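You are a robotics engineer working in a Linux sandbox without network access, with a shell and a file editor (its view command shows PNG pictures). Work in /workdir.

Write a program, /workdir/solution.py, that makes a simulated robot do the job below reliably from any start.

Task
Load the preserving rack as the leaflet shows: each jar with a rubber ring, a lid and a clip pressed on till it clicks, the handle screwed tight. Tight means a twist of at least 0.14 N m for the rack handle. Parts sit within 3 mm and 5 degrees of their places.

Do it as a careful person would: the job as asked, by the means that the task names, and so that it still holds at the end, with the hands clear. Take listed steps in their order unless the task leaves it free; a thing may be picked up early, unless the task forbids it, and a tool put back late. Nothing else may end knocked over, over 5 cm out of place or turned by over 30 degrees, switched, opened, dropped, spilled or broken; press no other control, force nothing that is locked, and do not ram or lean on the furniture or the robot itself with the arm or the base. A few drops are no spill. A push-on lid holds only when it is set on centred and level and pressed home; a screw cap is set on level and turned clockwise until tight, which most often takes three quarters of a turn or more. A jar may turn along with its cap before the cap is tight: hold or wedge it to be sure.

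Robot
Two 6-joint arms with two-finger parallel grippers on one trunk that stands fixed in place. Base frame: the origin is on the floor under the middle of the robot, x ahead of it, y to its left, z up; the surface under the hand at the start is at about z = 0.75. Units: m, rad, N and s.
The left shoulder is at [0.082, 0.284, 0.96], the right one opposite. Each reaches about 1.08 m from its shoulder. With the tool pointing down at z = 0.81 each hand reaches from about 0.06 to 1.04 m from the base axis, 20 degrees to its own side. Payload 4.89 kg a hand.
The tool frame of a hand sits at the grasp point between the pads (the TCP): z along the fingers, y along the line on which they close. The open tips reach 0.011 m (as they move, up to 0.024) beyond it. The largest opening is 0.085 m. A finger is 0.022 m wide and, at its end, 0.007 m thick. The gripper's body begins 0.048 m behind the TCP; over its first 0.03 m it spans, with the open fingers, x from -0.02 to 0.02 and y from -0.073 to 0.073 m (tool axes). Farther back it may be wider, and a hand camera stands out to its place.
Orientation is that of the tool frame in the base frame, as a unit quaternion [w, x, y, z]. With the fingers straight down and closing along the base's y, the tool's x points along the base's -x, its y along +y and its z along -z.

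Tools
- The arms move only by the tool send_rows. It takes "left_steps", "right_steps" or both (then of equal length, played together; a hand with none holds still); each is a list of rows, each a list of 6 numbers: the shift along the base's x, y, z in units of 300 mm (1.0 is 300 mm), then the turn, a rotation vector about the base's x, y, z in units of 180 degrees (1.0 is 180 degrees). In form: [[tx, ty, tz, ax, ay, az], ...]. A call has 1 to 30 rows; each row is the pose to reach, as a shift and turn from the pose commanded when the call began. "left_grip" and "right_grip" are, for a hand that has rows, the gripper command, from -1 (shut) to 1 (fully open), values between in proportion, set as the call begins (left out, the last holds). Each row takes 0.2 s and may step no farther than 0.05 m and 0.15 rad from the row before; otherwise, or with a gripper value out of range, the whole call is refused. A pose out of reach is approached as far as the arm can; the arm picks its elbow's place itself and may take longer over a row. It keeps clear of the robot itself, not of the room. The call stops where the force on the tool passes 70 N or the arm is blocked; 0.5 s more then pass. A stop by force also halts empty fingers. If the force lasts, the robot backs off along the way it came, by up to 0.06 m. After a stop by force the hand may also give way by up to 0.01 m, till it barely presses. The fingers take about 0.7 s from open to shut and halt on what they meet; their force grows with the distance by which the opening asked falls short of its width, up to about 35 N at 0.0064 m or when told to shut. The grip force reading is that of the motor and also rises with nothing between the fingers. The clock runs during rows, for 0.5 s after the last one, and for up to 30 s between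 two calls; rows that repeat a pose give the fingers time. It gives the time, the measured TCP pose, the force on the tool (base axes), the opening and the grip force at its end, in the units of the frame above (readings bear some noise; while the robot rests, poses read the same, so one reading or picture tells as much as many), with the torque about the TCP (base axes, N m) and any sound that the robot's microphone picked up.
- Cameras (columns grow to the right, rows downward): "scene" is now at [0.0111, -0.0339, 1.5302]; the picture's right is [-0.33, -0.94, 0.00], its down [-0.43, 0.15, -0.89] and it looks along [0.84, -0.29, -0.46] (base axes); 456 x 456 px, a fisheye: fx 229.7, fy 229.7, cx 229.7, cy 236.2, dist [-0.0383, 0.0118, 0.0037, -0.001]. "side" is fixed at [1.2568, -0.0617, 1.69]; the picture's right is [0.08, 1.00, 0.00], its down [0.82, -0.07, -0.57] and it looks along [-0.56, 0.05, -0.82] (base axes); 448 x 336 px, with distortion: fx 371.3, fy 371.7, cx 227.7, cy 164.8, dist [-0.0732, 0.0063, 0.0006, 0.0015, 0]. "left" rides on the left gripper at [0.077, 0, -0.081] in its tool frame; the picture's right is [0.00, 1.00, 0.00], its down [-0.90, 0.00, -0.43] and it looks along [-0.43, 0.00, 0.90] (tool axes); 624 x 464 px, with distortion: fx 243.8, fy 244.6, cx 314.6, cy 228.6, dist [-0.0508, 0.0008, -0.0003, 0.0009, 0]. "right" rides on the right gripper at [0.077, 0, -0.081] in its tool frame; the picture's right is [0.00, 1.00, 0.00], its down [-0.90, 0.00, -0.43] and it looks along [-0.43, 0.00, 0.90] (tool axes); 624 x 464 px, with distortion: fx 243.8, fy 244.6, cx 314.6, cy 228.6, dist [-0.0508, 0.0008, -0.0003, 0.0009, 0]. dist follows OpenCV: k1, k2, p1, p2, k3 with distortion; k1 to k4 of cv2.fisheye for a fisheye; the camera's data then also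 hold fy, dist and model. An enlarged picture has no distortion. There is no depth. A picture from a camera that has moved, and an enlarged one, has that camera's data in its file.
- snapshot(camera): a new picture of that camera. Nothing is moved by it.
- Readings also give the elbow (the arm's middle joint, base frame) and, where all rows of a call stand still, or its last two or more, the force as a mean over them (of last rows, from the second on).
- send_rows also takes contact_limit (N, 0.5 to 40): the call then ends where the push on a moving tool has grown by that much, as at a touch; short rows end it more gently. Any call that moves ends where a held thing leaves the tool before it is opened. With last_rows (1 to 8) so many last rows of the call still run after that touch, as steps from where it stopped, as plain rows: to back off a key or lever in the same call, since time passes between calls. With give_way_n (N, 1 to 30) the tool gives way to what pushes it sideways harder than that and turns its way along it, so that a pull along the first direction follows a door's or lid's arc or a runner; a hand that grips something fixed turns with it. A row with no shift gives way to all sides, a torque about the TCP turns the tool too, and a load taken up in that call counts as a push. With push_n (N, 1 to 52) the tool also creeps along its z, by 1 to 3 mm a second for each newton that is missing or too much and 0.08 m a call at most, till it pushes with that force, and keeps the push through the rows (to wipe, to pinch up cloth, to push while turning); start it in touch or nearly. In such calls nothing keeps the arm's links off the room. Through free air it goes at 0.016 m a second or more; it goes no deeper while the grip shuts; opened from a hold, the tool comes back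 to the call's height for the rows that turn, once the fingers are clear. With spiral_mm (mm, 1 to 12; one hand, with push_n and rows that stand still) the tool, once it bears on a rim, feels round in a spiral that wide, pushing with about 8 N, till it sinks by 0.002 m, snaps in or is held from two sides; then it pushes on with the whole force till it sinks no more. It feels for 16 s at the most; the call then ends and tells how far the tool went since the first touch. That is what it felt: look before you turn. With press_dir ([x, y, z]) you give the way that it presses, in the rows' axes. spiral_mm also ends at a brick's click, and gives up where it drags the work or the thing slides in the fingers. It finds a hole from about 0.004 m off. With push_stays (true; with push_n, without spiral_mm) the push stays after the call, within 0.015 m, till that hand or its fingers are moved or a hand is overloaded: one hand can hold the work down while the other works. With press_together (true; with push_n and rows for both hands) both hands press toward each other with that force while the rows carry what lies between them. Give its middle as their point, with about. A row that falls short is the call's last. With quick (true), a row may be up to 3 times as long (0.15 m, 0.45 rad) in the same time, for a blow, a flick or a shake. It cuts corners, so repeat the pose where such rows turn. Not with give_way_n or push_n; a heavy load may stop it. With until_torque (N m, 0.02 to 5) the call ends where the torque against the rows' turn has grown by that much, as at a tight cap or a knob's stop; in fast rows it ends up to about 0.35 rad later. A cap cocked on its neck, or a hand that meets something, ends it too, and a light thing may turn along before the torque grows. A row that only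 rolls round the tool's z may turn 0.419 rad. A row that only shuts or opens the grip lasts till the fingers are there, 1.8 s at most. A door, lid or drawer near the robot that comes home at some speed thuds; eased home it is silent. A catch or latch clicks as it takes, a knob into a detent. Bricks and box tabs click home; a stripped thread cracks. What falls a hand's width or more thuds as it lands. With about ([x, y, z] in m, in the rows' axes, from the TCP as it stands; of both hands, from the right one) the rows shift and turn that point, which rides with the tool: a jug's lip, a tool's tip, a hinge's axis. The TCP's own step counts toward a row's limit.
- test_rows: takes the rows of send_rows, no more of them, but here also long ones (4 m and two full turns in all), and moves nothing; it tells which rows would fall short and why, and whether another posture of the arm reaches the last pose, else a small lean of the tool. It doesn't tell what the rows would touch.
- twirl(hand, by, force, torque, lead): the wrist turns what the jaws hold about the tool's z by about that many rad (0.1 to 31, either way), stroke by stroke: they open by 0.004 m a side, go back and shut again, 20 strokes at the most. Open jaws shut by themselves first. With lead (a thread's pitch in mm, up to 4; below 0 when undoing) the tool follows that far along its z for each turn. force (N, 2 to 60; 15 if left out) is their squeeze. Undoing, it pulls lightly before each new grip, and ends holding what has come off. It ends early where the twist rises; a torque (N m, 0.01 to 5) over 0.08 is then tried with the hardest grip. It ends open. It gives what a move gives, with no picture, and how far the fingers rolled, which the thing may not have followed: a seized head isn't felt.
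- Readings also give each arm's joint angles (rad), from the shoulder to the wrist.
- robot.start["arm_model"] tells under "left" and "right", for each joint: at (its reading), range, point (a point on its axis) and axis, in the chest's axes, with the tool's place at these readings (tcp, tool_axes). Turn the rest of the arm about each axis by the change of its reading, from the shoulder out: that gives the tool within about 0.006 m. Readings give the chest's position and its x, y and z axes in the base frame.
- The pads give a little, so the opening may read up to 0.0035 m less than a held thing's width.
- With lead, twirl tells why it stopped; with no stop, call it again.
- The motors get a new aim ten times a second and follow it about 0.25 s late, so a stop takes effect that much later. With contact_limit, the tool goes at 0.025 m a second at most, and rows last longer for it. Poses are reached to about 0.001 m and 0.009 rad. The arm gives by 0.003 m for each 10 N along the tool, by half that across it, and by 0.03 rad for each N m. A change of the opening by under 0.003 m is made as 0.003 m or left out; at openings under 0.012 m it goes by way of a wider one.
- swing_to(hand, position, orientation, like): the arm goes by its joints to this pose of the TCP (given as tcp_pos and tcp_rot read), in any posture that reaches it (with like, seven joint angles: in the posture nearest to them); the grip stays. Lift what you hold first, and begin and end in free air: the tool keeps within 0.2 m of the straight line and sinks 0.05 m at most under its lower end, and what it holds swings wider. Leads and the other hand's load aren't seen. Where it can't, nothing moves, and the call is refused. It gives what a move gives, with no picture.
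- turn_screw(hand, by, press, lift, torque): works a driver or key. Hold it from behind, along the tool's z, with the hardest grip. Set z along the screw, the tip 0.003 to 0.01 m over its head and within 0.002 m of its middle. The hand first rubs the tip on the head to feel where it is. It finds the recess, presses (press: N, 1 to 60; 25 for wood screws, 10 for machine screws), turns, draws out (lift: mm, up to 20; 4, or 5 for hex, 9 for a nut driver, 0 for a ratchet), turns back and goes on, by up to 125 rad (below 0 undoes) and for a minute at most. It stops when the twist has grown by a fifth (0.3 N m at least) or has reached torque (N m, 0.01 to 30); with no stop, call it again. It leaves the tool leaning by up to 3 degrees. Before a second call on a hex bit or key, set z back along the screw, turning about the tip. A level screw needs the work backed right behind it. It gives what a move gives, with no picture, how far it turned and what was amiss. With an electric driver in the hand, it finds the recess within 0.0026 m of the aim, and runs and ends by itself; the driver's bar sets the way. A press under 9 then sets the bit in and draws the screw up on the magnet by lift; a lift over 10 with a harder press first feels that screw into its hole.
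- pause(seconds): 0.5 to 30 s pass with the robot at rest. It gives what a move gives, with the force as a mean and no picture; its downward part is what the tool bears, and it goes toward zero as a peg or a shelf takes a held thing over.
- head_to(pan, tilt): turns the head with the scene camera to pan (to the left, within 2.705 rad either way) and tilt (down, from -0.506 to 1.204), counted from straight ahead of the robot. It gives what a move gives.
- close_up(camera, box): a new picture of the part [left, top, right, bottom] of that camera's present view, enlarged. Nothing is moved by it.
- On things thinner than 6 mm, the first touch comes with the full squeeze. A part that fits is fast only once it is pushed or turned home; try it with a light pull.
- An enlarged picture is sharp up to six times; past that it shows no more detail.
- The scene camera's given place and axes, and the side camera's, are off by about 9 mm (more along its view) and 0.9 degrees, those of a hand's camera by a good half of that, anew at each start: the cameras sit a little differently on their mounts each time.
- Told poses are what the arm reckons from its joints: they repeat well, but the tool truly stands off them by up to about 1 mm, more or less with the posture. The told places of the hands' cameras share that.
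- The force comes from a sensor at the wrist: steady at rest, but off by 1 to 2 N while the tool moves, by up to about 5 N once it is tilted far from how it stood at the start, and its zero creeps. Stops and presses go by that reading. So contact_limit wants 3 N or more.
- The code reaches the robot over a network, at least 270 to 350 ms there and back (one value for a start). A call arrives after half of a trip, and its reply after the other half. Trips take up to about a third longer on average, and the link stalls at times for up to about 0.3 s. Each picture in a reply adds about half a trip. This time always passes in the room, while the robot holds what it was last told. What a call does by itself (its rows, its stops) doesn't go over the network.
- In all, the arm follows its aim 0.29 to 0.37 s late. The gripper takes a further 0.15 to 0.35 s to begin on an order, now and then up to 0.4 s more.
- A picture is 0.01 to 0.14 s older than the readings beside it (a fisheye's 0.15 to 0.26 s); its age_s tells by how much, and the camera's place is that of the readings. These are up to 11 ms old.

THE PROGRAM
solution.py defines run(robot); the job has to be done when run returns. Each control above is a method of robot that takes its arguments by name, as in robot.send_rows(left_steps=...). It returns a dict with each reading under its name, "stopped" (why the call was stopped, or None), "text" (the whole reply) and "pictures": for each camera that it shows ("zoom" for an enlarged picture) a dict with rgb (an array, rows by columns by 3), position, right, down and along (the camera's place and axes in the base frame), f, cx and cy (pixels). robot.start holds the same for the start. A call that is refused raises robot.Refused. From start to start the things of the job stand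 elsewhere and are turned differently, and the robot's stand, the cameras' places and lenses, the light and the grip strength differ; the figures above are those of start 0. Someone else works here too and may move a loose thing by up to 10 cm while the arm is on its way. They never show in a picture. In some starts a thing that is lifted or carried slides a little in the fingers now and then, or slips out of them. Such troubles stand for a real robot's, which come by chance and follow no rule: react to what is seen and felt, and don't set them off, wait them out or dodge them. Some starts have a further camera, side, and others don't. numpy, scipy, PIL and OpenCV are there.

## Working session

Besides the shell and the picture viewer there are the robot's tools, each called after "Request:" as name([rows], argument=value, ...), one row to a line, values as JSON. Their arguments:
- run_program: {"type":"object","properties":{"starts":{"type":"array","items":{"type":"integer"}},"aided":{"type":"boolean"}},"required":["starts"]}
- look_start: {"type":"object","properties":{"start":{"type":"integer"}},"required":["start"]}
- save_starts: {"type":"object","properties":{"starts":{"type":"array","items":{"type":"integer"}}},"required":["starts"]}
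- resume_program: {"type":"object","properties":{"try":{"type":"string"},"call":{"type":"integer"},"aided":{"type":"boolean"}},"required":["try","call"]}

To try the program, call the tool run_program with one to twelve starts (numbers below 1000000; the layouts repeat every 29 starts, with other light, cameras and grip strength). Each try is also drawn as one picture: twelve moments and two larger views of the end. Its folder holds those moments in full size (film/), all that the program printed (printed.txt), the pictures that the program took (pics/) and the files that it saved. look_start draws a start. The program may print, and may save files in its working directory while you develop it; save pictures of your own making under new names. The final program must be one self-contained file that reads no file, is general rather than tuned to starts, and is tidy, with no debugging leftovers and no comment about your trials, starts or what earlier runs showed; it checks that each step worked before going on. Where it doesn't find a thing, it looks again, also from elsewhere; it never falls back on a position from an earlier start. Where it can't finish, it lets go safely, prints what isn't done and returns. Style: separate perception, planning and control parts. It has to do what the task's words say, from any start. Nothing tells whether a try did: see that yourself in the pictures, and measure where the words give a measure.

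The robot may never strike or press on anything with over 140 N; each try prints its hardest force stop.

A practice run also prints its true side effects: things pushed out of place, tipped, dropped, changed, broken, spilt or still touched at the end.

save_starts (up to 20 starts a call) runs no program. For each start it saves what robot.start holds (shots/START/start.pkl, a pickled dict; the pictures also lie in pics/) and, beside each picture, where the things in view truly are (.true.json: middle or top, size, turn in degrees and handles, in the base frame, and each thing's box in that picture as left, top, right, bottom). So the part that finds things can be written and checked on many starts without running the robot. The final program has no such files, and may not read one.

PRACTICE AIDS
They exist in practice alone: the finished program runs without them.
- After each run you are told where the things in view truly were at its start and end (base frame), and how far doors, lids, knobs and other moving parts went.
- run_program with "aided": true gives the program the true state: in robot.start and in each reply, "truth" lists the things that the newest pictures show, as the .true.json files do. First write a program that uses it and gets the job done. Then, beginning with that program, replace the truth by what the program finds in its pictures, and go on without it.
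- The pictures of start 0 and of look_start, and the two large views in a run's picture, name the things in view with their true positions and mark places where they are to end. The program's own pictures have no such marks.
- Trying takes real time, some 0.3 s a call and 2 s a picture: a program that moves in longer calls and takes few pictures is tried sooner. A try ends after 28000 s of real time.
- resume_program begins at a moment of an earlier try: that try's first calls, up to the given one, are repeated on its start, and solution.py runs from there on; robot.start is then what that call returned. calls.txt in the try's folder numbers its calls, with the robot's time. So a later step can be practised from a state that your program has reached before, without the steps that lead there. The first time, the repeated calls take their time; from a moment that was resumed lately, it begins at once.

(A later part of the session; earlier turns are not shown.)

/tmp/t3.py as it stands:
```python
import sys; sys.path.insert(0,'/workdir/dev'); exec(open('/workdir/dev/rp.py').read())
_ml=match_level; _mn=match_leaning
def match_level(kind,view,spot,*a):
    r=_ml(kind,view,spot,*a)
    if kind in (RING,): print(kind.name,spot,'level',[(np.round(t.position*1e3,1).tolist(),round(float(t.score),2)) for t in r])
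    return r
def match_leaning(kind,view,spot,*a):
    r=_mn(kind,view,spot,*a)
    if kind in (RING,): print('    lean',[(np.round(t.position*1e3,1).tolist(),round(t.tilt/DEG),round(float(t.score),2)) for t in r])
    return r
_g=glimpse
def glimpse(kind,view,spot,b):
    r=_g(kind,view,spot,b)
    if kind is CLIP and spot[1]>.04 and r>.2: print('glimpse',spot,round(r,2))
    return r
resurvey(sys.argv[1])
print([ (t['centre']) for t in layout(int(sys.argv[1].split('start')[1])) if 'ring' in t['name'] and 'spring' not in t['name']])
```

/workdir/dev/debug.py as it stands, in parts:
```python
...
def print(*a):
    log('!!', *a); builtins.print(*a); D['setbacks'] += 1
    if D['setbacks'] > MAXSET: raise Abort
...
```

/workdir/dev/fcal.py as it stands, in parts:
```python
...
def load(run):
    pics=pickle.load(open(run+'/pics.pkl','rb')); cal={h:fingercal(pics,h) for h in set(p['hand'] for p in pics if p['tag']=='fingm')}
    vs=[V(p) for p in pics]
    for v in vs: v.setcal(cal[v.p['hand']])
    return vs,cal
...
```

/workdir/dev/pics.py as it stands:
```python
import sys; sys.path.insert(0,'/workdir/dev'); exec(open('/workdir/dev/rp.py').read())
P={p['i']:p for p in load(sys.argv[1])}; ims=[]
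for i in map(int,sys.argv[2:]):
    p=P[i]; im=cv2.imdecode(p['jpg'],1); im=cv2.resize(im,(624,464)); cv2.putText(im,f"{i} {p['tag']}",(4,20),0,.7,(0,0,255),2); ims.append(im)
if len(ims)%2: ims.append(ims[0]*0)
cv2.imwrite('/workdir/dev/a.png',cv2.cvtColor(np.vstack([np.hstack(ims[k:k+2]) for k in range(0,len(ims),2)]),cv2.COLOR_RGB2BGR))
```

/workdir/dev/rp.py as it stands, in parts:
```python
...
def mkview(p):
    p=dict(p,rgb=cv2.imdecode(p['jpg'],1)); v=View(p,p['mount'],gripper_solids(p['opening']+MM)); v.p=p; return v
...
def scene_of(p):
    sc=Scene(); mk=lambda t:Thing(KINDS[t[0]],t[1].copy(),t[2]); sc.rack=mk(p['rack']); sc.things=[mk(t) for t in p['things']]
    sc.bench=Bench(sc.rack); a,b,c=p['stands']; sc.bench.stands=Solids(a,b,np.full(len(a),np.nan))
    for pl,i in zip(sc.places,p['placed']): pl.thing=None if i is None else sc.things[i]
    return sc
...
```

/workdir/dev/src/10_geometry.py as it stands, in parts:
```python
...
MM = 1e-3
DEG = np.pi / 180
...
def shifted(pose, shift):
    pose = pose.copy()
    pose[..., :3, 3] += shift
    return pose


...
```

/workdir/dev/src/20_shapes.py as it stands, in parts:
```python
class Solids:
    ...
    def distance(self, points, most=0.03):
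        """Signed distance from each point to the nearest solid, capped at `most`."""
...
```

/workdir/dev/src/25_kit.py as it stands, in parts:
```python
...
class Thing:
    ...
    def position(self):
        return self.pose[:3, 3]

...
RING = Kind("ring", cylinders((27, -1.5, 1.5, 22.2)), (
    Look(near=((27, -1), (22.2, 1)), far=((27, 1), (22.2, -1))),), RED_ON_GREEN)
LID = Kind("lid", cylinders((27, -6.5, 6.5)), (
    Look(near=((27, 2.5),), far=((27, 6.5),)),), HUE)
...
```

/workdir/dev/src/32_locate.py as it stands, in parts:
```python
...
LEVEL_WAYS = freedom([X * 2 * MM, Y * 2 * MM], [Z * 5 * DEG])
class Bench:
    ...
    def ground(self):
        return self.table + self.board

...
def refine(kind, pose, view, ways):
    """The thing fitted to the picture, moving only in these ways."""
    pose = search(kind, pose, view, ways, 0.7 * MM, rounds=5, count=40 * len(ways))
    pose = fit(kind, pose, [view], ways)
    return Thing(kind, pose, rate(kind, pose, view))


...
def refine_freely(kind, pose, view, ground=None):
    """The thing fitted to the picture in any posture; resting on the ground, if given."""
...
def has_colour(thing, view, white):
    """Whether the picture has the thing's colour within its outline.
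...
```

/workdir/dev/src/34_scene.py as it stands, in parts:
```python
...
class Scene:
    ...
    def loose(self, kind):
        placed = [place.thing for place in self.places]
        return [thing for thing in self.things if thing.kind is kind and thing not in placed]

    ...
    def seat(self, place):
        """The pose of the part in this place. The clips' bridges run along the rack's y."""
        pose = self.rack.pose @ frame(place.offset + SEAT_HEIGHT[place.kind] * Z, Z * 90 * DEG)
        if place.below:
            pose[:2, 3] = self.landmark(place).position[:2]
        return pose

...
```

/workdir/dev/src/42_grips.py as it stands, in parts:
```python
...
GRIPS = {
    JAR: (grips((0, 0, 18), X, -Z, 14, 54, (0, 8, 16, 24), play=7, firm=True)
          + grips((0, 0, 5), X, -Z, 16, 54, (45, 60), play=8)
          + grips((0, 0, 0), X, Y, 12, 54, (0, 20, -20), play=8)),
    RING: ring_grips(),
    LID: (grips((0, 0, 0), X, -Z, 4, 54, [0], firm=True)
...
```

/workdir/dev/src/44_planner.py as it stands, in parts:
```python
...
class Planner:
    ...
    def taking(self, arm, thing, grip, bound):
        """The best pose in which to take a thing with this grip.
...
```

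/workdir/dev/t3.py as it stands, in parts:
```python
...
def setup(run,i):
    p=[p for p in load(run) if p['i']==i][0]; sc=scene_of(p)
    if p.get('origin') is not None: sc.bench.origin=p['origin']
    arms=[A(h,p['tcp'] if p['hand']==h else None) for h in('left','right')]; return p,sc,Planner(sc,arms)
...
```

Request:
run_program(starts=[116,117,118,119,120,121,122,123,124,125,126,127], aided=true)

```text
start 116: the program ran to its end; ended at 1605 s after 509 calls; force stops 0; side effects: none; picture: runs/032_start116/film.png
truly, at the start (base frame, m): plum jar middle [0.642, 0.131, 0.804], turned 134.0 degrees; rubber ring middle [0.675, -0.2, 0.77], turned -90.0 degrees; glass lid middle [0.567, -0.169, 0.756], turned -153.0 degrees; plum jar middle [0.755, 0.135, 0.804], turned -90.0 degrees; rubber ring middle [0.755, -0.2, 0.77], turned -90.0 degrees; glass lid middle [0.806, -0.328, 0.768], turned -172.0 degrees; plum jar middle [0.835, 0.135, 0.804], turned -90.0 degrees; rubber ring middle [0.835, -0.2, 0.77], turned -90.0 degrees; glass lid middle [0.938, -0.381, 0.765], turned 76.0 degrees; plum jar middle [0.934, 0.138, 0.804], turned -76.0 degrees; rubber ring middle [0.915, -0.2, 0.77], turned -90.0 degrees; glass lid middle [0.915, -0.285, 0.768], turned -90.0 degrees; spring clip middle [0.631, 0.24, 0.769], turned 107.0 degrees; spring clip middle [0.768, 0.312, 0.768], turned -70.0 degrees; spring clip middle [0.744, 0.202, 0.769], turned 175.0 degrees; spring clip middle [0.93, 0.261, 0.769], turned -22.0 degrees
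truly, at the end (base frame, m): plum jar middle [0.876, 0.015, 0.809], turned 149.0 degrees; rubber ring middle [0.875, 0.016, 0.843], turned -29.0 degrees; glass lid middle [0.877, 0.015, 0.851], turned -154.0 degrees; plum jar middle [0.785, 0.016, 0.809], turned -105.0 degrees; rubber ring middle [0.877, -0.075, 0.843], turned -90.0 degrees; glass lid middle [0.877, -0.075, 0.851], turned -171.0 degrees; plum jar middle [0.877, -0.075, 0.809], turned -91.0 degrees; rubber ring middle [0.785, -0.076, 0.843], turned -87.0 degrees; glass lid middle [0.785, -0.076, 0.851], turned 106.0 degrees; plum jar middle [0.785, -0.076, 0.809], turned -76.0 degrees; rubber ring middle [0.786, 0.015, 0.843], turned -90.0 degrees; glass lid middle [0.786, 0.015, 0.851], turned -88.0 degrees; spring clip middle [0.785, -0.076, 0.853], turned 90.0 degrees; spring clip middle [0.877, -0.075, 0.853], turned 90.0 degrees; spring clip middle [0.785, 0.016, 0.853], turned -90.0 degrees; spring clip middle [0.876, 0.015, 0.853], turned -91.0 degrees
jar 2: the fingers did not get hold of the jar
jar 3: the jar is no longer where it was
The rack is loaded.
missing [] cpu 261 wall 2576 pics 130 calls 509

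start 117: the program ran to its end; ended at 1463 s after 504 calls; force stops 0; side effects: none; picture: runs/032_start117/film.png
truly, at the start (base frame, m): plum jar middle [0.566, 0.205, 0.776], turned 90.0 degrees; rubber ring middle [0.675, -0.25, 0.77], turned -90.0 degrees; glass lid middle [0.669, -0.388, 0.768], turned 47.0 degrees; plum jar middle [0.755, 0.085, 0.804], turned -90.0 degrees; rubber ring middle [0.755, -0.25, 0.77], turned -90.0 degrees; glass lid middle [0.855, -0.405, 0.768], turned 90.0 degrees; plum jar middle [0.835, 0.085, 0.804], turned -90.0 degrees; rubber ring middle [0.835, -0.25, 0.77], turned -90.0 degrees; glass lid middle [0.835, -0.335, 0.768], turned -90.0 degrees; plum jar middle [0.915, 0.085, 0.804], turned -90.0 degrees; rubber ring middle [0.915, -0.25, 0.77], turned -90.0 degrees; glass lid middle [0.925, -0.394, 0.768], turned -97.0 degrees; spring clip middle [0.617, -0.007, 0.764], turned -143.0 degrees; spring clip middle [0.85, 0.221, 0.769], turned -154.0 degrees; spring clip middle [0.939, 0.145, 0.769], turned 14.0 degrees; spring clip middle [0.932, 0.209, 0.769], turned 78.0 degrees
truly, at the end (base frame, m): plum jar middle [0.785, -0.125, 0.809], turned 53.0 degrees; rubber ring middle [0.875, -0.033, 0.843], turned -132.0 degrees; glass lid middle [0.874, -0.033, 0.851], turned 46.0 degrees; plum jar middle [0.875, -0.033, 0.809], turned -90.0 degrees; rubber ring middle [0.785, -0.126, 0.843], turned -91.0 degrees; glass lid middle [0.786, -0.125, 0.851], turned 91.0 degrees; plum jar middle [0.877, -0.127, 0.809], turned -89.0 degrees; rubber ring middle [0.876, -0.127, 0.843], turned -92.0 degrees; glass lid middle [0.785, -0.034, 0.851], turned -90.0 degrees; plum jar middle [0.785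, -0.034, 0.809], turned -89.0 degrees; rubber ring middle [0.785, -0.035, 0.843], turned -88.0 degrees; glass lid middle [0.877, -0.126, 0.851], turned -144.0 degrees; spring clip middle [0.877, -0.127, 0.853], turned -89.0 degrees; spring clip middle [0.875, -0.033, 0.853], turned 90.0 degrees; spring clip middle [0.785, -0.034, 0.853], turned -89.0 degrees; spring clip middle [0.785, -0.125, 0.853], turned -90.0 degrees
The rack is loaded.
missing [] cpu 123 wall 2393 pics 109 calls 504

start 118: the program ran to its end; ended at 1518 s after 509 calls; force stops 0; side effects: none; picture: runs/032_start118/film.png
truly, at the start (base frame, m): plum jar middle [0.674, -0.215, 0.804], turned -178.0 degrees; rubber ring middle [0.675, -0.3, 0.77], turned -90.0 degrees; glass lid middle [0.536, -0.154, 0.756], turned -9.0 degrees; plum jar middle [0.753, 0.085, 0.804], turned 18.0 degrees; rubber ring middle [0.755, -0.3, 0.77], turned -90.0 degrees; glass lid middle [0.755, -0.385, 0.768], turned -90.0 degrees; plum jar middle [0.835, 0.035, 0.804], turned -90.0 degrees; rubber ring middle [0.835, -0.3, 0.77], turned -90.0 degrees; glass lid middle [0.794, -0.465, 0.768], turned 102.0 degrees; plum jar middle [0.915, 0.035, 0.804], turned -90.0 degrees; rubber ring middle [0.915, -0.3, 0.77], turned -90.0 degrees; glass lid middle [0.95, -0.414, 0.768], turned 173.0 degrees; spring clip middle [0.616, -0.02, 0.765], turned 74.0 degrees; spring clip middle [0.883, 0.215, 0.767], turned 160.0 degrees; spring clip middle [0.797, 0.209, 0.767], turned 106.0 degrees; spring clip middle [0.921, 0.117, 0.769], turned -33.0 degrees
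truly, at the end (base frame, m): plum jar middle [0.877, -0.084, 0.809], turned -178.0 degrees; rubber ring middle [0.877, -0.083, 0.843], turned -87.0 degrees; glass lid middle [0.877, -0.084, 0.851], turned -7.0 degrees; plum jar middle [0.877, -0.175, 0.809], turned 17.0 degrees; rubber ring middle [0.785, -0.176, 0.843], turned -88.0 degrees; glass lid middle [0.877, -0.175, 0.851], turned -93.0 degrees; plum jar middle [0.786, -0.083, 0.809], turned -85.0 degrees; rubber ring middle [0.786, -0.083, 0.843], turned -90.0 degrees; glass lid middle [0.785, -0.176, 0.851], turned 102.0 degrees; plum jar middle [0.784, -0.176, 0.809], turned -106.0 degrees; rubber ring middle [0.877, -0.175, 0.843], turned -90.0 degrees; glass lid middle [0.787, -0.084, 0.851], turned 172.0 degrees; spring clip middle [0.877, -0.084, 0.853], turned -90.0 degrees; spring clip middle [0.784, -0.176, 0.853], turned -90.0 degrees; spring clip middle [0.786, -0.083, 0.853], turned 91.0 degrees; spring clip middle [0.877, -0.175, 0.853], turned -89.0 degrees
jar 3: the jar slipped out of the fingers
The rack is loaded.
missing [] cpu 188 wall 2440 pics 118 calls 509

start 119: the program ran to its end; ended at 1553 s after 498 calls; force stops 0; side effects: none; picture: runs/032_start119/film.png
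truly, at the start (base frame, m): plum jar middle [0.579, 0.038, 0.792], turned -101.0 degrees; rubber ring middle [0.675, -0.25, 0.77], turned -90.0 degrees; glass lid middle [0.636, -0.354, 0.768], turned 156.0 degrees; plum jar middle [0.755, 0.085, 0.804], turned -90.0 degrees; rubber ring middle [0.755, -0.25, 0.77], turned -90.0 degrees; glass lid middle [0.75, -0.365, 0.768], turned 82.0 degrees; plum jar middle [0.835, 0.085, 0.804], turned -90.0 degrees; rubber ring middle [0.835, -0.25, 0.77], turned -90.0 degrees; glass lid middle [0.868, -0.351, 0.768], turned -4.0 degrees; plum jar middle [0.932, 0.13, 0.804], turned -56.0 degrees; rubber ring middle [0.915, -0.25, 0.77], turned -90.0 degrees; glass lid middle [0.954, -0.425, 0.764], turned -115.0 degrees; spring clip middle [0.663, -0.14, 0.769], turned -152.0 degrees; spring clip middle [0.827, 0.235, 0.769], turned -67.0 degrees; spring clip middle [0.737, 0.209, 0.769], turned -169.0 degrees; spring clip middle [0.948, 0.243, 0.769], turned -177.0 degrees
truly, at the end (base frame, m): plum jar middle [0.877, -0.034, 0.809], turned -101.0 degrees; rubber ring middle [0.877, -0.034, 0.843], turned 14.0 degrees; glass lid middle [0.877, -0.034, 0.851], turned 156.0 degrees; plum jar middle [0.876, -0.126, 0.809], turned -89.0 degrees; rubber ring middle [0.876, -0.126, 0.843], turned -94.0 degrees; glass lid middle [0.875, -0.126, 0.851], turned 80.0 degrees; plum jar middle [0.785, -0.034, 0.809], turned -90.0 degrees; rubber ring middle [0.786, -0.034, 0.843], turned -93.0 degrees; glass lid middle [0.786, -0.035, 0.851], turned -4.0 degrees; plum jar middle [0.785, -0.125, 0.809], turned -54.0 degrees; rubber ring middle [0.785, -0.125, 0.843], turned -96.0 degrees; glass lid middle [0.785, -0.125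, 0.851], turned -96.0 degrees; spring clip middle [0.785, -0.125, 0.853], turned -90.0 degrees; spring clip middle [0.877, -0.034, 0.853], turned -90.0 degrees; spring clip middle [0.876, -0.126, 0.853], turned 91.0 degrees; spring clip middle [0.785, -0.034, 0.853], turned -90.0 degrees
jar 1: the jar is no longer where it was
clip 1: the clip is no longer where it was
The rack is loaded.
missing [] cpu 204 wall 2506 pics 124 calls 498

start 120: the program ran to its end; ended at 1357 s after 470 calls; force stops 0; side effects: none; picture: runs/032_start120/film.png
truly, at the start (base frame, m): plum jar middle [0.616, 0.051, 0.777], turned -90.0 degrees; rubber ring middle [0.725, -0.25, 0.77], turned -90.0 degrees; glass lid middle [0.737, -0.168, 0.768], turned 75.0 degrees; plum jar middle [0.805, 0.085, 0.804], turned -90.0 degrees; rubber ring middle [0.805, -0.25, 0.77], turned -90.0 degrees; glass lid middle [0.805, -0.335, 0.768], turned -90.0 degrees; plum jar middle [0.892, 0.108, 0.804], turned 96.0 degrees; rubber ring middle [0.885, -0.25, 0.77], turned -90.0 degrees; glass lid middle [0.853, -0.426, 0.767], turned 25.0 degrees; plum jar middle [0.965, 0.085, 0.804], turned -90.0 degrees; rubber ring middle [0.965, -0.25, 0.77], turned -90.0 degrees; glass lid middle [1.005, -0.353, 0.768], turned 115.0 degrees; spring clip middle [0.686, 0.239, 0.769], turned 167.0 degrees; spring clip middle [0.865, 0.262, 0.766], turned 147.0 degrees; spring clip middle [0.885, 0.165, 0.782], turned 0.0 degrees; spring clip middle [0.946, 0.213, 0.769], turned 57.0 degrees
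truly, at the end (base frame, m): plum jar middle [0.836, -0.126, 0.809], turned -120.0 degrees; rubber ring middle [0.925, -0.125, 0.843], turned -147.0 degrees; glass lid middle [0.926, -0.124, 0.851], turned 78.0 degrees; plum jar middle [0.927, -0.033, 0.809], turned -120.0 degrees; rubber ring middle [0.835, -0.035, 0.843], turned -88.0 degrees; glass lid middle [0.836, -0.034, 0.851], turned -92.0 degrees; plum jar middle [0.926, -0.125, 0.809], turned 53.0 degrees; rubber ring middle [0.928, -0.033, 0.843], turned -146.0 degrees; glass lid middle [0.928, -0.033, 0.851], turned 120.0 degrees; plum jar middle [0.835, -0.034, 0.809], turned -90.0 degrees; rubber ring middle [0.835, -0.127, 0.843], turned -89.0 degrees; glass lid middle [0.836, -0.126, 0.851], turned 114.0 degrees; spring clip middle [0.835, -0.034, 0.853], turned 90.0 degrees; spring clip middle [0.926, -0.125, 0.853], turned 91.0 degrees; spring clip middle [0.927, -0.033, 0.853], turned 89.0 degrees; spring clip middle [0.836, -0.126, 0.853], turned -90.0 degrees
The rack is loaded.
missing [] cpu 114 wall 2269 pics 106 calls 470

start 121: the program ran to its end; ended at 1419 s after 481 calls; force stops 0; side effects: none; picture: runs/032_start121/film.png
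truly, at the start (base frame, m): plum jar middle [0.648, -0.002, 0.792], turned -21.0 degrees; rubber ring middle [0.725, -0.2, 0.77], turned -90.0 degrees; glass lid middle [0.636, -0.169, 0.756], turned 122.0 degrees; plum jar middle [0.805, 0.135, 0.804], turned -90.0 degrees; rubber ring middle [0.805, -0.2, 0.77], turned -90.0 degrees; glass lid middle [0.942, -0.374, 0.767], turned 151.0 degrees; plum jar middle [0.885, 0.135, 0.804], turned -90.0 degrees; rubber ring middle [0.885, -0.2, 0.77], turned -90.0 degrees; glass lid middle [0.794, -0.384, 0.764], turned -142.0 degrees; plum jar middle [0.978, 0.164, 0.804], turned 79.0 degrees; rubber ring middle [0.965, -0.2, 0.77], turned -90.0 degrees; glass lid middle [0.841, -0.277, 0.768], turned -113.0 degrees; spring clip middle [0.748, 0.301, 0.769], turned 104.0 degrees; spring clip middle [0.805, 0.215, 0.782], turned 0.0 degrees; spring clip middle [0.846, 0.279, 0.769], turned -111.0 degrees; spring clip middle [0.938, 0.29, 0.769], turned -113.0 degrees
truly, at the end (base frame, m): plum jar middle [0.921, 0.016, 0.809], turned 26.0 degrees; rubber ring middle [0.921, 0.016, 0.843], turned -30.0 degrees; glass lid middle [0.921, -0.076, 0.851], turned 123.0 degrees; plum jar middle [0.922, -0.076, 0.809], turned -89.0 degrees; rubber ring middle [0.922, -0.076, 0.843], turned -147.0 degrees; glass lid middle [0.921, 0.016, 0.851], turned -106.0 degrees; plum jar middle [0.829, 0.013, 0.809], turned -87.0 degrees; rubber ring middle [0.829, 0.013, 0.843], turned -87.0 degrees; glass lid middle [0.832, -0.079, 0.851], turned -109.0 degrees; plum jar middle [0.832, -0.079, 0.809], turned 81.0 degrees; rubber ring middle [0.831, -0.079, 0.843], turned -88.0 degrees; glass lid middle [0.83, 0.013, 0.851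], turned -112.0 degrees; spring clip middle [0.832, -0.079, 0.853], turned 92.0 degrees; spring clip middle [0.921, 0.016, 0.853], turned -88.0 degrees; spring clip middle [0.829, 0.013, 0.853], turned -88.0 degrees; spring clip middle [0.922, -0.076, 0.853], turned 91.0 degrees
ring 4: the fingers can't get at a ring
lid 2: it is not to be seen in its place
clip 2: the fingers did not get hold of the clip
clip 3: the clip is no longer where it was
The rack is loaded.
missing [] cpu 147 wall 2361 pics 112 calls 481

start 122: the program ran to its end; ended at 1290 s after 453 calls; force stops 0; side effects: none; picture: runs/032_start122/film.png
truly, at the start (base frame, m): plum jar middle [0.587, -0.103, 0.792], turned -24.0 degrees; rubber ring middle [0.675, -0.35, 0.77], turned -90.0 degrees; glass lid middle [0.73, -0.508, 0.768], turned 167.0 degrees; plum jar middle [0.755, -0.015, 0.804], turned -90.0 degrees; rubber ring middle [0.755, -0.35, 0.77], turned -90.0 degrees; glass lid middle [0.755, -0.435, 0.768], turned -90.0 degrees; plum jar middle [0.86, -0.003, 0.804], turned -25.0 degrees; rubber ring middle [0.835, -0.35, 0.77], turned -90.0 degrees; glass lid middle [0.835, -0.435, 0.768], turned -90.0 degrees; plum jar middle [0.943, 0.007, 0.804], turned 175.0 degrees; rubber ring middle [0.915, -0.35, 0.77], turned -90.0 degrees; glass lid middle [0.886, -0.512, 0.768], turned 34.0 degrees; spring clip middle [0.619, 0.099, 0.766], turned 133.0 degrees; spring clip middle [0.904, 0.158, 0.768], turned -96.0 degrees; spring clip middle [0.804, 0.081, 0.769], turned -129.0 degrees; spring clip middle [0.845, 0.14, 0.769], turned 166.0 degrees
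truly, at the end (base frame, m): plum jar middle [0.877, -0.134, 0.809], turned -22.0 degrees; rubber ring middle [0.785, -0.227, 0.843], turned -91.0 degrees; glass lid middle [0.784, -0.133, 0.851], turned 168.0 degrees; plum jar middle [0.876, -0.226, 0.809], turned -93.0 degrees; rubber ring middle [0.877, -0.135, 0.843], turned -90.0 degrees; glass lid middle [0.785, -0.227, 0.851], turned -88.0 degrees; plum jar middle [0.784, -0.133, 0.809], turned -25.0 degrees; rubber ring middle [0.784, -0.133, 0.843], turned -89.0 degrees; glass lid middle [0.876, -0.225, 0.851], turned -92.0 degrees; plum jar middle [0.784, -0.226, 0.809], turned 174.0 degrees; rubber ring middle [0.877, -0.226, 0.843], turned -95.0 degrees; glass lid middle [0.877, -0.135, 0.851], turned -28.0 degrees; spring clip middle [0.877, -0.134, 0.853], turned 90.0 degrees; spring clip middle [0.876, -0.226, 0.853], turned -89.0 degrees; spring clip middle [0.784, -0.133, 0.853], turned -89.0 degrees; spring clip middle [0.784, -0.226, 0.853], turned 89.0 degrees
The rack is loaded.
missing [] cpu 167 wall 2187 pics 120 calls 453

start 123: the program ran to its end; ended at 1410 s after 493 calls; force stops 0; side effects: none; picture: runs/032_start123/film.png
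truly, at the start (base frame, m): plum jar middle [0.555, -0.036, 0.777], turned 96.0 degrees; rubber ring middle [0.675, -0.35, 0.77], turned -90.0 degrees; glass lid middle [0.554, -0.179, 0.756], turned -60.0 degrees; plum jar middle [0.755, -0.015, 0.804], turned -90.0 degrees; rubber ring middle [0.755, -0.35, 0.77], turned -90.0 degrees; glass lid middle [0.913, -0.517, 0.768], turned -93.0 degrees; plum jar middle [0.836, 0.012, 0.804], turned -52.0 degrees; rubber ring middle [0.835, -0.35, 0.77], turned -90.0 degrees; glass lid middle [0.808, -0.436, 0.768], turned -96.0 degrees; plum jar middle [0.927, 0.011, 0.804], turned -57.0 degrees; rubber ring middle [0.915, -0.35, 0.77], turned -90.0 degrees; glass lid middle [0.788, -0.523, 0.768], turned -85.0 degrees; spring clip middle [0.636, -0.09, 0.769], turned 123.0 degrees; spring clip middle [0.753, 0.133, 0.769], turned 172.0 degrees; spring clip middle [0.852, 0.111, 0.769], turned 3.0 degrees; spring clip middle [0.954, 0.129, 0.769], turned -37.0 degrees
truly, at the end (base frame, m): plum jar middle [0.784, -0.225, 0.809], turned 171.0 degrees; rubber ring middle [0.784, -0.226, 0.843], turned -90.0 degrees; glass lid middle [0.878, -0.134, 0.851], turned -58.0 degrees; plum jar middle [0.877, -0.134, 0.809], turned -78.0 degrees; rubber ring middle [0.877, -0.134, 0.843], turned -88.0 degrees; glass lid middle [0.877, -0.225, 0.851], turned -91.0 degrees; plum jar middle [0.877, -0.225, 0.809], turned -51.0 degrees; rubber ring middle [0.785, -0.134, 0.843], turned -95.0 degrees; glass lid middle [0.785, -0.133, 0.851], turned -95.0 degrees; plum jar middle [0.784, -0.134, 0.809], turned -57.0 degrees; rubber ring middle [0.878, -0.225, 0.843], turned -90.0 degrees; glass lid middle [0.784, -0.226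, 0.851], turned -58.0 degrees; spring clip middle [0.784, -0.134, 0.853], turned 90.0 degrees; spring clip middle [0.877, -0.134, 0.853], turned 89.0 degrees; spring clip middle [0.877, -0.225, 0.853], turned -89.0 degrees; spring clip middle [0.784, -0.225, 0.853], turned -91.0 degrees
jar 1: the jar is no longer where it was
The rack is loaded.
missing [] cpu 117 wall 2334 pics 108 calls 493

start 124: the program ran to its end; ended at 1758 s after 559 calls; force stops 0; side effects: none; picture: runs/032_start124/film.png
truly, at the start (base frame, m): plum jar middle [0.549, 0.141, 0.777], turned 83.0 degrees; rubber ring middle [0.675, -0.3, 0.77], turned -90.0 degrees; glass lid middle [0.677, -0.429, 0.768], turned 79.0 degrees; plum jar middle [0.755, 0.035, 0.804], turned -90.0 degrees; rubber ring middle [0.755, -0.3, 0.77], turned -90.0 degrees; glass lid middle [0.76, -0.447, 0.768], turned 109.0 degrees; plum jar middle [0.835, 0.035, 0.804], turned -90.0 degrees; rubber ring middle [0.835, -0.3, 0.77], turned -90.0 degrees; glass lid middle [0.847, -0.422, 0.768], turned -171.0 degrees; plum jar middle [0.915, 0.035, 0.804], turned -90.0 degrees; rubber ring middle [0.915, -0.3, 0.77], turned -90.0 degrees; glass lid middle [0.954, -0.447, 0.768], turned -92.0 degrees; spring clip middle [0.579, 0.049, 0.757], turned -42.0 degrees; spring clip middle [0.855, 0.199, 0.769], turned -85.0 degrees; spring clip middle [0.748, 0.185, 0.769], turned -12.0 degrees; spring clip middle [0.961, 0.118, 0.768], turned -25.0 degrees
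truly, at the end (base frame, m): plum jar middle [0.783, -0.177, 0.809], turned 125.0 degrees; rubber ring middle [0.783, -0.177, 0.843], turned -91.0 degrees; glass lid middle [0.874, -0.177, 0.851], turned 73.0 degrees; plum jar middle [0.875, -0.084, 0.809], turned -91.0 degrees; rubber ring middle [0.783, -0.085, 0.843], turned -88.0 degrees; glass lid middle [0.782, -0.085, 0.851], turned 108.0 degrees; plum jar middle [0.875, -0.177, 0.809], turned -91.0 degrees; rubber ring middle [0.875, -0.084, 0.843], turned -91.0 degrees; glass lid middle [0.783, -0.176, 0.851], turned -171.0 degrees; plum jar middle [0.783, -0.085, 0.809], turned -89.0 degrees; rubber ring middle [0.875, -0.177, 0.843], turned -93.0 degrees; glass lid middle [0.875, -0.084, 0.851], turned -91.0 degrees; spring clip middle [0.875, -0.177, 0.853], turned -89.0 degrees; spring clip middle [0.875, -0.084, 0.853], turned -90.0 degrees; spring clip middle [0.783, -0.085, 0.853], turned -90.0 degrees; spring clip middle [0.783, -0.177, 0.853], turned -90.0 degrees
clip 1: the clip is no longer where it was
clip 1: the clip is no longer where it was
clip 1: the fingers did not get hold of the clip
clip 2: the clip is no longer where it was
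clip 4: the fingers can't get at a clip
The rack is loaded.
missing [] cpu 330 wall 2820 pics 136 calls 559

start 125: the program ran to its end; ended at 1431 s after 501 calls; force stops 0; side effects: none; picture: runs/032_start125/film.png
truly, at the start (base frame, m): plum jar middle [0.545, -0.242, 0.777], turned 81.0 degrees; rubber ring middle [0.675, -0.35, 0.77], turned -90.0 degrees; glass lid middle [0.726, -0.524, 0.767], turned 111.0 degrees; plum jar middle [0.755, -0.015, 0.804], turned -90.0 degrees; rubber ring middle [0.755, -0.35, 0.77], turned -90.0 degrees; glass lid middle [0.755, -0.435, 0.768], turned -90.0 degrees; plum jar middle [0.835, -0.015, 0.804], turned -90.0 degrees; rubber ring middle [0.835, -0.35, 0.77], turned -90.0 degrees; glass lid middle [0.832, -0.513, 0.768], turned -93.0 degrees; plum jar middle [0.935, -0.006, 0.804], turned 20.0 degrees; rubber ring middle [0.915, -0.35, 0.77], turned -90.0 degrees; glass lid middle [0.926, -0.533, 0.765], turned 180.0 degrees; spring clip middle [0.646, -0.085, 0.769], turned 161.0 degrees; spring clip middle [0.864, 0.133, 0.769], turned 175.0 degrees; spring clip middle [0.957, 0.123, 0.769], turned -133.0 degrees; spring clip middle [0.758, 0.157, 0.769], turned 171.0 degrees
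truly, at the end (base frame, m): plum jar middle [0.786, -0.226, 0.809], turned 109.0 degrees; rubber ring middle [0.877, -0.227, 0.843], turned -94.0 degrees; glass lid middle [0.786, -0.226, 0.851], turned 138.0 degrees; plum jar middle [0.878, -0.134, 0.809], turned -91.0 degrees; rubber ring middle [0.878, -0.135, 0.843], turned -89.0 degrees; glass lid middle [0.879, -0.135, 0.851], turned -134.0 degrees; plum jar middle [0.877, -0.226, 0.809], turned -89.0 degrees; rubber ring middle [0.786, -0.226, 0.843], turned -89.0 degrees; glass lid middle [0.877, -0.226, 0.851], turned -94.0 degrees; plum jar middle [0.786, -0.133, 0.809], turned 34.0 degrees; rubber ring middle [0.786, -0.132, 0.843], turned -90.0 degrees; glass lid middle [0.786, -0.133, 0.851], turned -150.0 degrees; spring clip middle [0.786, -0.226, 0.853], turned -90.0 degrees; spring clip middle [0.786, -0.133, 0.853], turned 91.0 degrees; spring clip middle [0.877, -0.226, 0.853], turned 91.0 degrees; spring clip middle [0.878, -0.134, 0.853], turned 89.0 degrees
clip 3: the clip slipped out of the fingers
The rack is loaded.
missing [] cpu 140 wall 2357 pics 111 calls 501

start 126: the program ran to its end; ended at 1442 s after 490 calls; force stops 0; side effects: none; picture: runs/032_start126/film.png
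truly, at the start (base frame, m): plum jar middle [0.583, -0.095, 0.792], turned 28.0 degrees; rubber ring middle [0.675, -0.25, 0.77], turned -90.0 degrees; glass lid middle [0.552, -0.19, 0.756], turned -121.0 degrees; plum jar middle [0.755, 0.085, 0.804], turned -90.0 degrees; rubber ring middle [0.755, -0.25, 0.77], turned -90.0 degrees; glass lid middle [0.799, -0.345, 0.768], turned -11.0 degrees; plum jar middle [0.835, 0.085, 0.804], turned -90.0 degrees; rubber ring middle [0.835, -0.25, 0.77], turned -90.0 degrees; glass lid middle [0.751, -0.43, 0.765], turned -170.0 degrees; plum jar middle [0.915, 0.085, 0.804], turned -90.0 degrees; rubber ring middle [0.915, -0.25, 0.77], turned -90.0 degrees; glass lid middle [0.938, -0.33, 0.768], turned 20.0 degrees; spring clip middle [0.645, 0.168, 0.769], turned -103.0 degrees; spring clip middle [0.893, 0.161, 0.769], turned 171.0 degrees; spring clip middle [0.758, 0.26, 0.769], turned -8.0 degrees; spring clip middle [0.965, 0.238, 0.767], turned 22.0 degrees
truly, at the end (base frame, m): plum jar middle [0.874, -0.037, 0.809], turned 27.0 degrees; rubber ring middle [0.873, -0.037, 0.843], turned -151.0 degrees; glass lid middle [0.873, -0.037, 0.851], turned -129.0 degrees; plum jar middle [0.873, -0.128, 0.809], turned -88.0 degrees; rubber ring middle [0.782, -0.126, 0.843], turned -92.0 degrees; glass lid middle [0.873, -0.127, 0.851], turned -11.0 degrees; plum jar middle [0.783, -0.036, 0.809], turned -90.0 degrees; rubber ring middle [0.783, -0.036, 0.843], turned -90.0 degrees; glass lid middle [0.782, -0.127, 0.851], turned -138.0 degrees; plum jar middle [0.782, -0.127, 0.809], turned -91.0 degrees; rubber ring middle [0.872, -0.128, 0.843], turned -86.0 degrees; glass lid middle [0.784, -0.036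, 0.851], turned 22.0 degrees; spring clip middle [0.874, -0.037, 0.853], turned -92.0 degrees; spring clip middle [0.783, -0.036, 0.853], turned -90.0 degrees; spring clip middle [0.873, -0.128, 0.853], turned -90.0 degrees; spring clip middle [0.782, -0.127, 0.853], turned -91.0 degrees
jar 2: the jar slipped out of the fingers
lid 1: the lid slipped out of the fingers
The rack is loaded.
missing [] cpu 110 wall 2337 pics 112 calls 490

start 127: the program ran to its end; ended at 1513 s after 503 calls; force stops 0; side effects: none; picture: runs/032_start127/film.png
truly, at the start (base frame, m): plum jar middle [0.627, -0.125, 0.792], turned -170.0 degrees; rubber ring middle [0.725, -0.25, 0.77], turned -90.0 degrees; glass lid middle [0.682, -0.332, 0.768], turned -128.0 degrees; plum jar middle [0.805, 0.085, 0.804], turned -90.0 degrees; rubber ring middle [0.805, -0.25, 0.77], turned -90.0 degrees; glass lid middle [0.927, -0.429, 0.766], turned -86.0 degrees; plum jar middle [0.885, 0.085, 0.804], turned -90.0 degrees; rubber ring middle [0.885, -0.25, 0.77], turned -90.0 degrees; glass lid middle [0.79, -0.429, 0.765], turned -49.0 degrees; plum jar middle [0.964, 0.132, 0.804], turned 75.0 degrees; rubber ring middle [0.965, -0.25, 0.77], turned -90.0 degrees; glass lid middle [0.944, -0.348, 0.768], turned -55.0 degrees; spring clip middle [0.671, -0.037, 0.765], turned -89.0 degrees; spring clip middle [0.862, 0.192, 0.769], turned 105.0 degrees; spring clip middle [1.015, 0.251, 0.768], turned 6.0 degrees; spring clip middle [0.797, 0.201, 0.769], turned -131.0 degrees
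truly, at the end (base frame, m): plum jar middle [0.927, -0.033, 0.809], turned -171.0 degrees; rubber ring middle [0.927, -0.033, 0.843], turned 14.0 degrees; glass lid middle [0.924, -0.125, 0.851], turned -132.0 degrees; plum jar middle [0.925, -0.125, 0.809], turned -91.0 degrees; rubber ring middle [0.834, -0.034, 0.843], turned -87.0 degrees; glass lid middle [0.927, -0.033, 0.851], turned 8.0 degrees; plum jar middle [0.835, -0.034, 0.809], turned -91.0 degrees; rubber ring middle [0.925, -0.125, 0.843], turned 13.0 degrees; glass lid middle [0.833, -0.125, 0.851], turned -22.0 degrees; plum jar middle [0.834, -0.125, 0.809], turned 75.0 degrees; rubber ring middle [0.833, -0.125, 0.843], turned -88.0 degrees; glass lid middle [0.835, -0.034, 0.851], turned -55.0 degrees; spring clip middle [0.925, -0.125, 0.853], turned -90.0 degrees; spring clip middle [0.835, -0.034, 0.853], turned -89.0 degrees; spring clip middle [0.834, -0.125, 0.853], turned -90.0 degrees; spring clip middle [0.927, -0.033, 0.853], turned 89.0 degrees
ring 4: the fingers can't get at a ring
The rack is loaded.
missing [] cpu 129 wall 2493 pics 113 calls 503
```

```bash
cd /workdir/runs; rm -rf */pics; f(){ n=$(grep -n "$2" $1/log.txt | head -1 | cut -d: -f1); sed -n "$((n-$3)),$((n+$4))p" $1/log.txt | sed 's/stopped in row.*as was asked.*/TOUCH/' | cut -c1-170; echo; }; f 032_start121 "can't get at a ring" 4 8; f 032_start127 "can't get at a ring" 4 8;  f 032_start121 "not to be seen" 8 12; f 032_start124 "can't get at a clip" 5 6
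```

```text
 495.3   mark p54 True d[-1.5  0.   0. ] r0.0 err[-0.9 -0.3  0. ] tt0
 500.0     # 169 send_rows   [834.9  -8.4 874.8] F [-0.6, 0.2, 1.1] w 0.0068 TOUCH
 500.0   feel (834.5,-8.4,870.4) t1 y-178 short 4.4 1.3N off [0.4 0. ]
 506.1   seated p55 s0.82 d[1.  0.5 0. ] t0.0 err[-1.   0.1  0.5] tt0
 506.1 !! ring 4: the fingers can't get at a ring
 510.9   watch p56 d[0. 0. 0.] r0.0
 514.5   seated p58 None
 514.5 survey p59 cpu1 ((-1, 1), True) 
          ring (963.9,-200.3,770.3) t2 s0.88
 520.2   again p60 True ring (964.2,-199.7,769.8) t1 s0.88 d[ 0.3  0.6 -0.5] r1.7 err[-0.8  0.3 -0.2] tt0
 524.0   again p61 True ring (964.2,-199.5,769.7) t1 s0.88 d[-0.   0.2 -0.1] r0.7 err[-0.8  0.5 -0.3] tt0
 524.0 MOVE ring 4 #184 wall952 right grip 1 (948.1,-215.9,792.9) t1 y135 to place c3.9
 532.7     # 186 send_rows   [ 948.9 -216.   792.7] F [-0.7, 0.3, 1.1] w 0.0151 TOUCH

 504.7   mark p56 True d[ 0.8 -0.9  0. ] r0.0 err[ 0.4 -0.4  0. ] tt0
 509.4     # 163 send_rows   [836.2 -10.5 874.6] F [0.0, 0.2, 0.5] w 0.0067 TOUCH
 509.4   feel (835.7,-10.8,869.2) t1 y-180 short 5.4 1.3N off [0.5 0.3]
 515.7   seated p57 s0.78 d[-0.5 -0.4  0. ] t0.0 err[ 1.  -0.8  0.5] tt0
 515.7 !! ring 4: the fingers can't get at a ring
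 520.8   watch p58 d[0. 0. 0.] r0.0
 524.4   seated p60 None
 524.4 survey p61 cpu1 ((-1, 1), True) 
          ring (966.1,-250.5,770.6) t2 s0.84
 529.3   again p62 True ring (965.8,-250.6,769.4) t1 s0.84 d[-0.3 -0.1 -1.2] r1.5 err[ 0.8 -0.6 -0.6] tt0
 529.3 MOVE ring 4 #176 wall1011 right grip 1 (954.5,-270.8,792.5) t1 y150 to place c3.8
 537.4     # 178 send_rows   [ 954.8 -271.1  792.1] F [-0.3, -0.1, 0.4] w 0.0145 TOUCH
 537.4   feel (954.5,-270.8,792.5) t1 y150 short -0.4 1.4N off [ 0.3 -0.3]

 612.5 MOVE lid 2 #224 wall1111 right grip 5 (632.2,-169.8,775.0) t14 y-165 to place c0.1
 620.5   feel (632.2,-169.8,775.0) t14 y-165 short 0.7 0.7N off [-0.3 -0.8]
 624.1   hold True 53.3
 641.6   held p70 True s0.92 d[ 0.7  0.6 -0.1] r1.6 err[-0.9  0.3 -0.7] tt0
 641.6   mark p71 True d[-0.3 -0.5  0. ] r0.0 err[-1.5 -0.1  0. ] tt0
 647.1     # 235 send_rows   [923.9 -76.9 870. ] F [-0.8, 0.6, 1.1] w 0.0533 TOUCH
 647.1   feel (923.3,-77.0,870.0) t13 y-165 short -0.0 1.7N off [0.6 0.1]
 652.6   seated p72 None
 652.6 !! lid 2: it is not to be seen in its place
 657.1   watch p73 d[0. 0. 0.] r0.0
 660.1   seated p75 s0.83 d[-0.  -0.2  0. ] t0.0 err[-1.5 -0.3  0.5] tt0
 660.1 survey p75 cpu0 ((-1, 1), True) 
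          lid (925.5,-76.3,851.5) t0 s0.83
 660.1 SETTLE lid 2 #245 (925.5,-76.3,851.5) t0
 663.4   seated p76 s0.76 d[-0.9  0.4  0. ] t0.0 err[-2.4  0.3  0.5] tt0
 663.4   settled lid 2
 667.0   again p77 True lid (839.0,-276.4,768.5) t0 s0.70 d[ 0.3 -0.3  0. ] r0.0 err[-2.   0.6  0.5] tt0
 667.0 MOVE lid 3 #249 wall1179 right grip 3 (839.8,-276.6,786.1) t7 y165 to place c-0.4
 675.0   feel (839.8,-276.6,786.1) t7 y165 short 0.3 0.4N off [ 0.5 -0.1]
 678.5   hold True 53.6
 708.7   held p78 True s0.70 d[ 0.3 -0.  -0.9] r1.2 err[-0.7  0.5 -1.1] tt0

1344.8   mark p122 True d[2.4 2.2 0. ] r0.0 err[-0.4 -0.3  0.5] tt0
1350.9     # 445 send_rows   [779.3 -85.8 888.3] F [-0.2, 1.5, 1.5] w 0.0219 TOUCH
1350.9   feel (779.4,-85.4,887.6) t9 y180 short 0.7 1.7N off [-0.1 -0.4]
1353.3     # 446 send_rows 15  [779.6 -85.8 887.5] F [-1.7, 2.6, 14.2] w 0.0219
1355.7     # 447 send_rows 24  [779.7 -85.5 886.2] F [-3.5, 3.4, 24.2] w 0.0219 heard: snap
1365.5 !! clip 4: the fingers can't get at a clip
1369.7   watch p123 d[0. 0. 0.] r0.0
1374.5 survey p125 cpu23 ((-1, 1), True) 
          clip (962.4,117.8,767.0) t76 s0.53
1402.8   again p126 True clip (962.6,117.2,767.5) t77 s0.61 d[ 0.2 -0.7  0.6] r1.5 err[-0.4 -0.8 -0.5] tt76
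1402.8 MOVE clip 4 #461 wall2277 left grip 31 (956.6,111.4,792.3) t16 y161 to aside(540.0,0.0,757.0) t90 c18.7
1412.3   feel (956.6,111.4,792.3) t16 y161 short 0.2 0.8N off [-0.7 -0. ]
```

View /workdir/runs/032_start121/film.png

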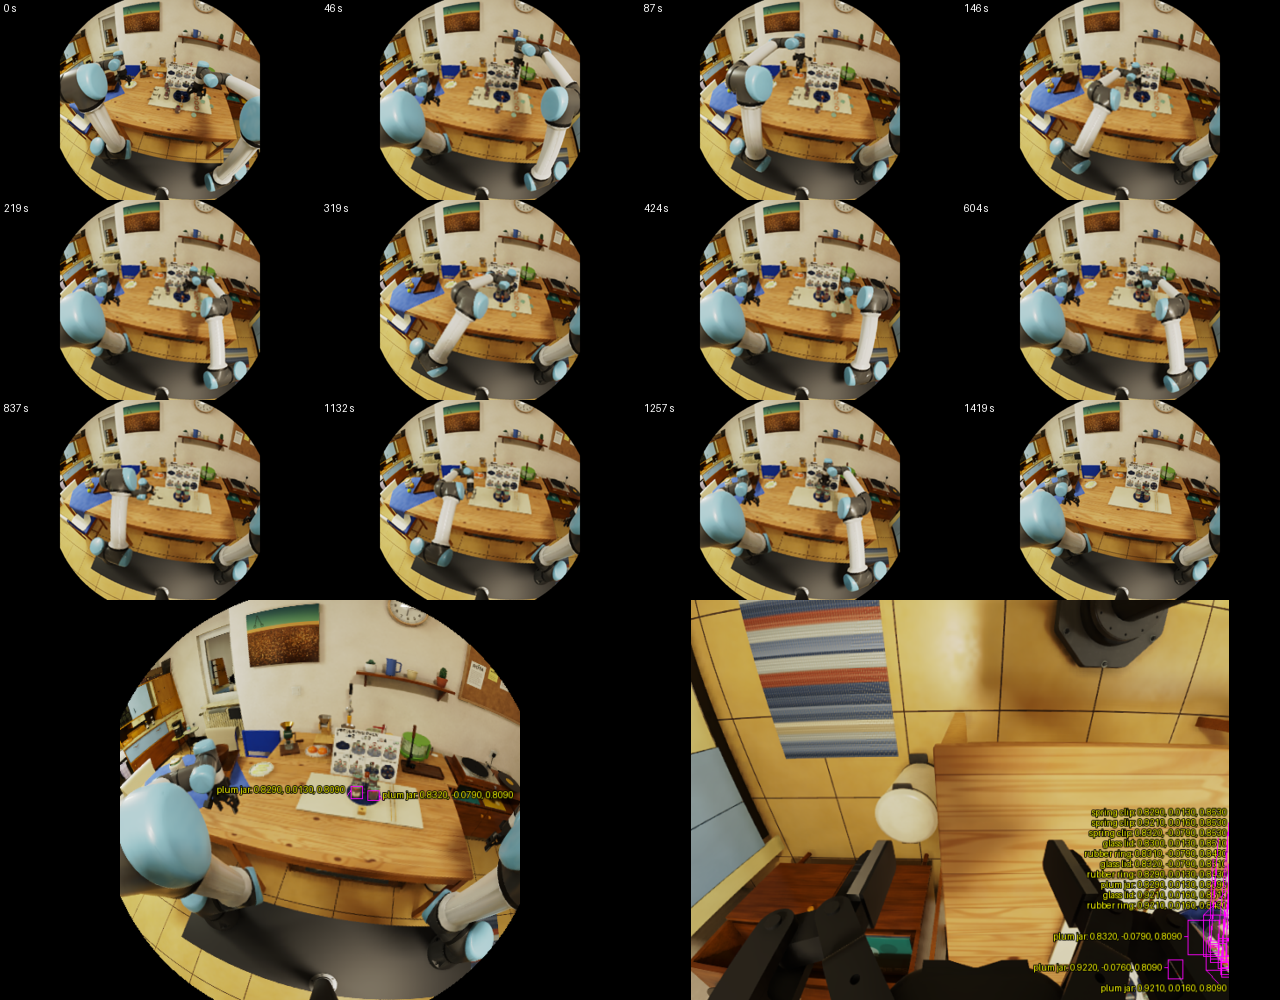

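```bash
cd /workdir/dev; export OMP_NUM_THREADS=1; cat t3.py | head -30; python3 pics.py 032_start121 72 76 60 59; python3 - <<'EOF'
exec(open('t3.py').read().split("if __name__")[0])
for run,i in (('032_start121',55),('032_start127',57)):
    p,sc,pl=setup(run,i)
    placed=[p_.thing for p_ in sc.places]
    for t in sc.loose(RING):
        print(run,t.position*1e3,t.tilt/DEG, sc.bench.stands.distance(t.position), sc.bench.ground.distance(t.position))
        if t.position[2]<.8:
            for a in pl.arms:
                print([ (k,r and round(r[0],1)) for k,g in enumerate(GRIPS[RING]) for r in [pl.taking(a,t,g,np.inf)] if r])
    print([ (t.kind.name,(t.position*1e3).round()) for t in sc.things if t.kind is LID])
p=[q for q in load('032_start121') if q['i']==72][0]; sc=scene_of(p); place=sc.places[p['subject']]; v=mkview(p); seat=sc.seat(place)
f=refine(LID,seat,v,LEVEL_WAYS[:2]*.75); print(f.score,(f.position-seat[:3,3])*1e3,has_colour(f,v,p['white']))
for rise in (0,7):
    f=refine_freely(LID,shifted(seat,Z*rise*MM),v); print(f.score,(f.position-seat[:3,3])*1e3,f.tilt/DEG,has_colour(f,v,p['white']))
EOF
```

```text
exec(open('/workdir/dev/rp.py').read())
class A:
    def __init__(s,side,pose=None):
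        s.side=side; s.kinematics=Kinematics((.06,.42*(1 if side=='left' else -1),.96)); s.pose=PARKING[side] if pose is None else pose; s.thing=None; s.angles=s.kinematics.angles(s.pose); s.opening=.07
    def held_points(s): return np.zeros((0,3))
def tz(T): return f"({T[0,3]*1e3:.1f},{T[1,3]*1e3:.1f},{T[2,3]*1e3:.1f}) t{angle(T[:3,2],-Z)/DEG:.0f} z{T[:3,2]} x{T[:3,0]}"
def setup(run,i):
    p=[p for p in load(run) if p['i']==i][0]; sc=scene_of(p)
    if p.get('origin') is not None: sc.bench.origin=p['origin']
    arms=[A(h,p['tcp'] if p['hand']==h else None) for h in('left','right')]; return p,sc,Planner(sc,arms)
if __name__=='__main__':
  for run,i in(('028_start66',105),('028_start79',93)):
    p,sc,pl=setup(run,i); place=[q for q in sc.places if q.ready][0]
    m=pl.next_move(sc.loose(place.kind),place); print(m.arm.side,GRIPS[place.kind].index(m.grip),tz(m.tool),m.cost); so=Job.standoff(m); print(' standoff',tz(so))
    ob=pl.surroundings([m.thing]); pts=hand_points(m.grip.width,m.grip.opening)
    for d in np.arange(0,.09,.02):
        h=carry(m.tool@frame(-d*Z),pts); dd=ob.distance(h,.1); print('  ',d,dd.min(),pts[dd.argmin()],h[dd.argmin()], sc.bench.ground.distance(h,.1).min())
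    print('  joints',m.arm.kinematics.chain(m.arm.kinematics.angles(so))[1], m.arm.kinematics.angles(so))
032_start121 [ 966.85 -202.71  763.5 ] 0.00011459665254114654 -0.0014999999999999983 0.0014999999999999875
[]
[]
032_start121 [834.21  15.7  856.97] 0.3061651139849173 0.03 0.03
[('lid', array([ 634., -168.,  756.])), ('lid', array([ 839., -276.,  768.])), ('lid', array([ 793., -382.,  763.])), ('lid', array([ 941., -373.,  766.]))]
032_start127 [835.99 -34.19 857.96] 0.05198181335536852 0.03 0.03
032_start127 [ 969.7  -253.84  763.5 ] 0.00011459665254114654 -0.0014999999999999983 0.0014999999999999875
[]
[]
[('lid', array([ 928., -429.,  765.])), ('lid', array([ 791., -430.,  765.])), ('lid', array([ 683., -333.,  768.])), ('lid', array([ 944., -348.,  768.]))]
0.7351738949905101 [-0.47 -0.14  0.  ] False
0.7160161029667156 [ 0.69  0.12 -1.56] 1.1639271465542234 False
0.7155142306884277 [ 0.69  0.11 -1.55] 1.1656905403666298 False
```

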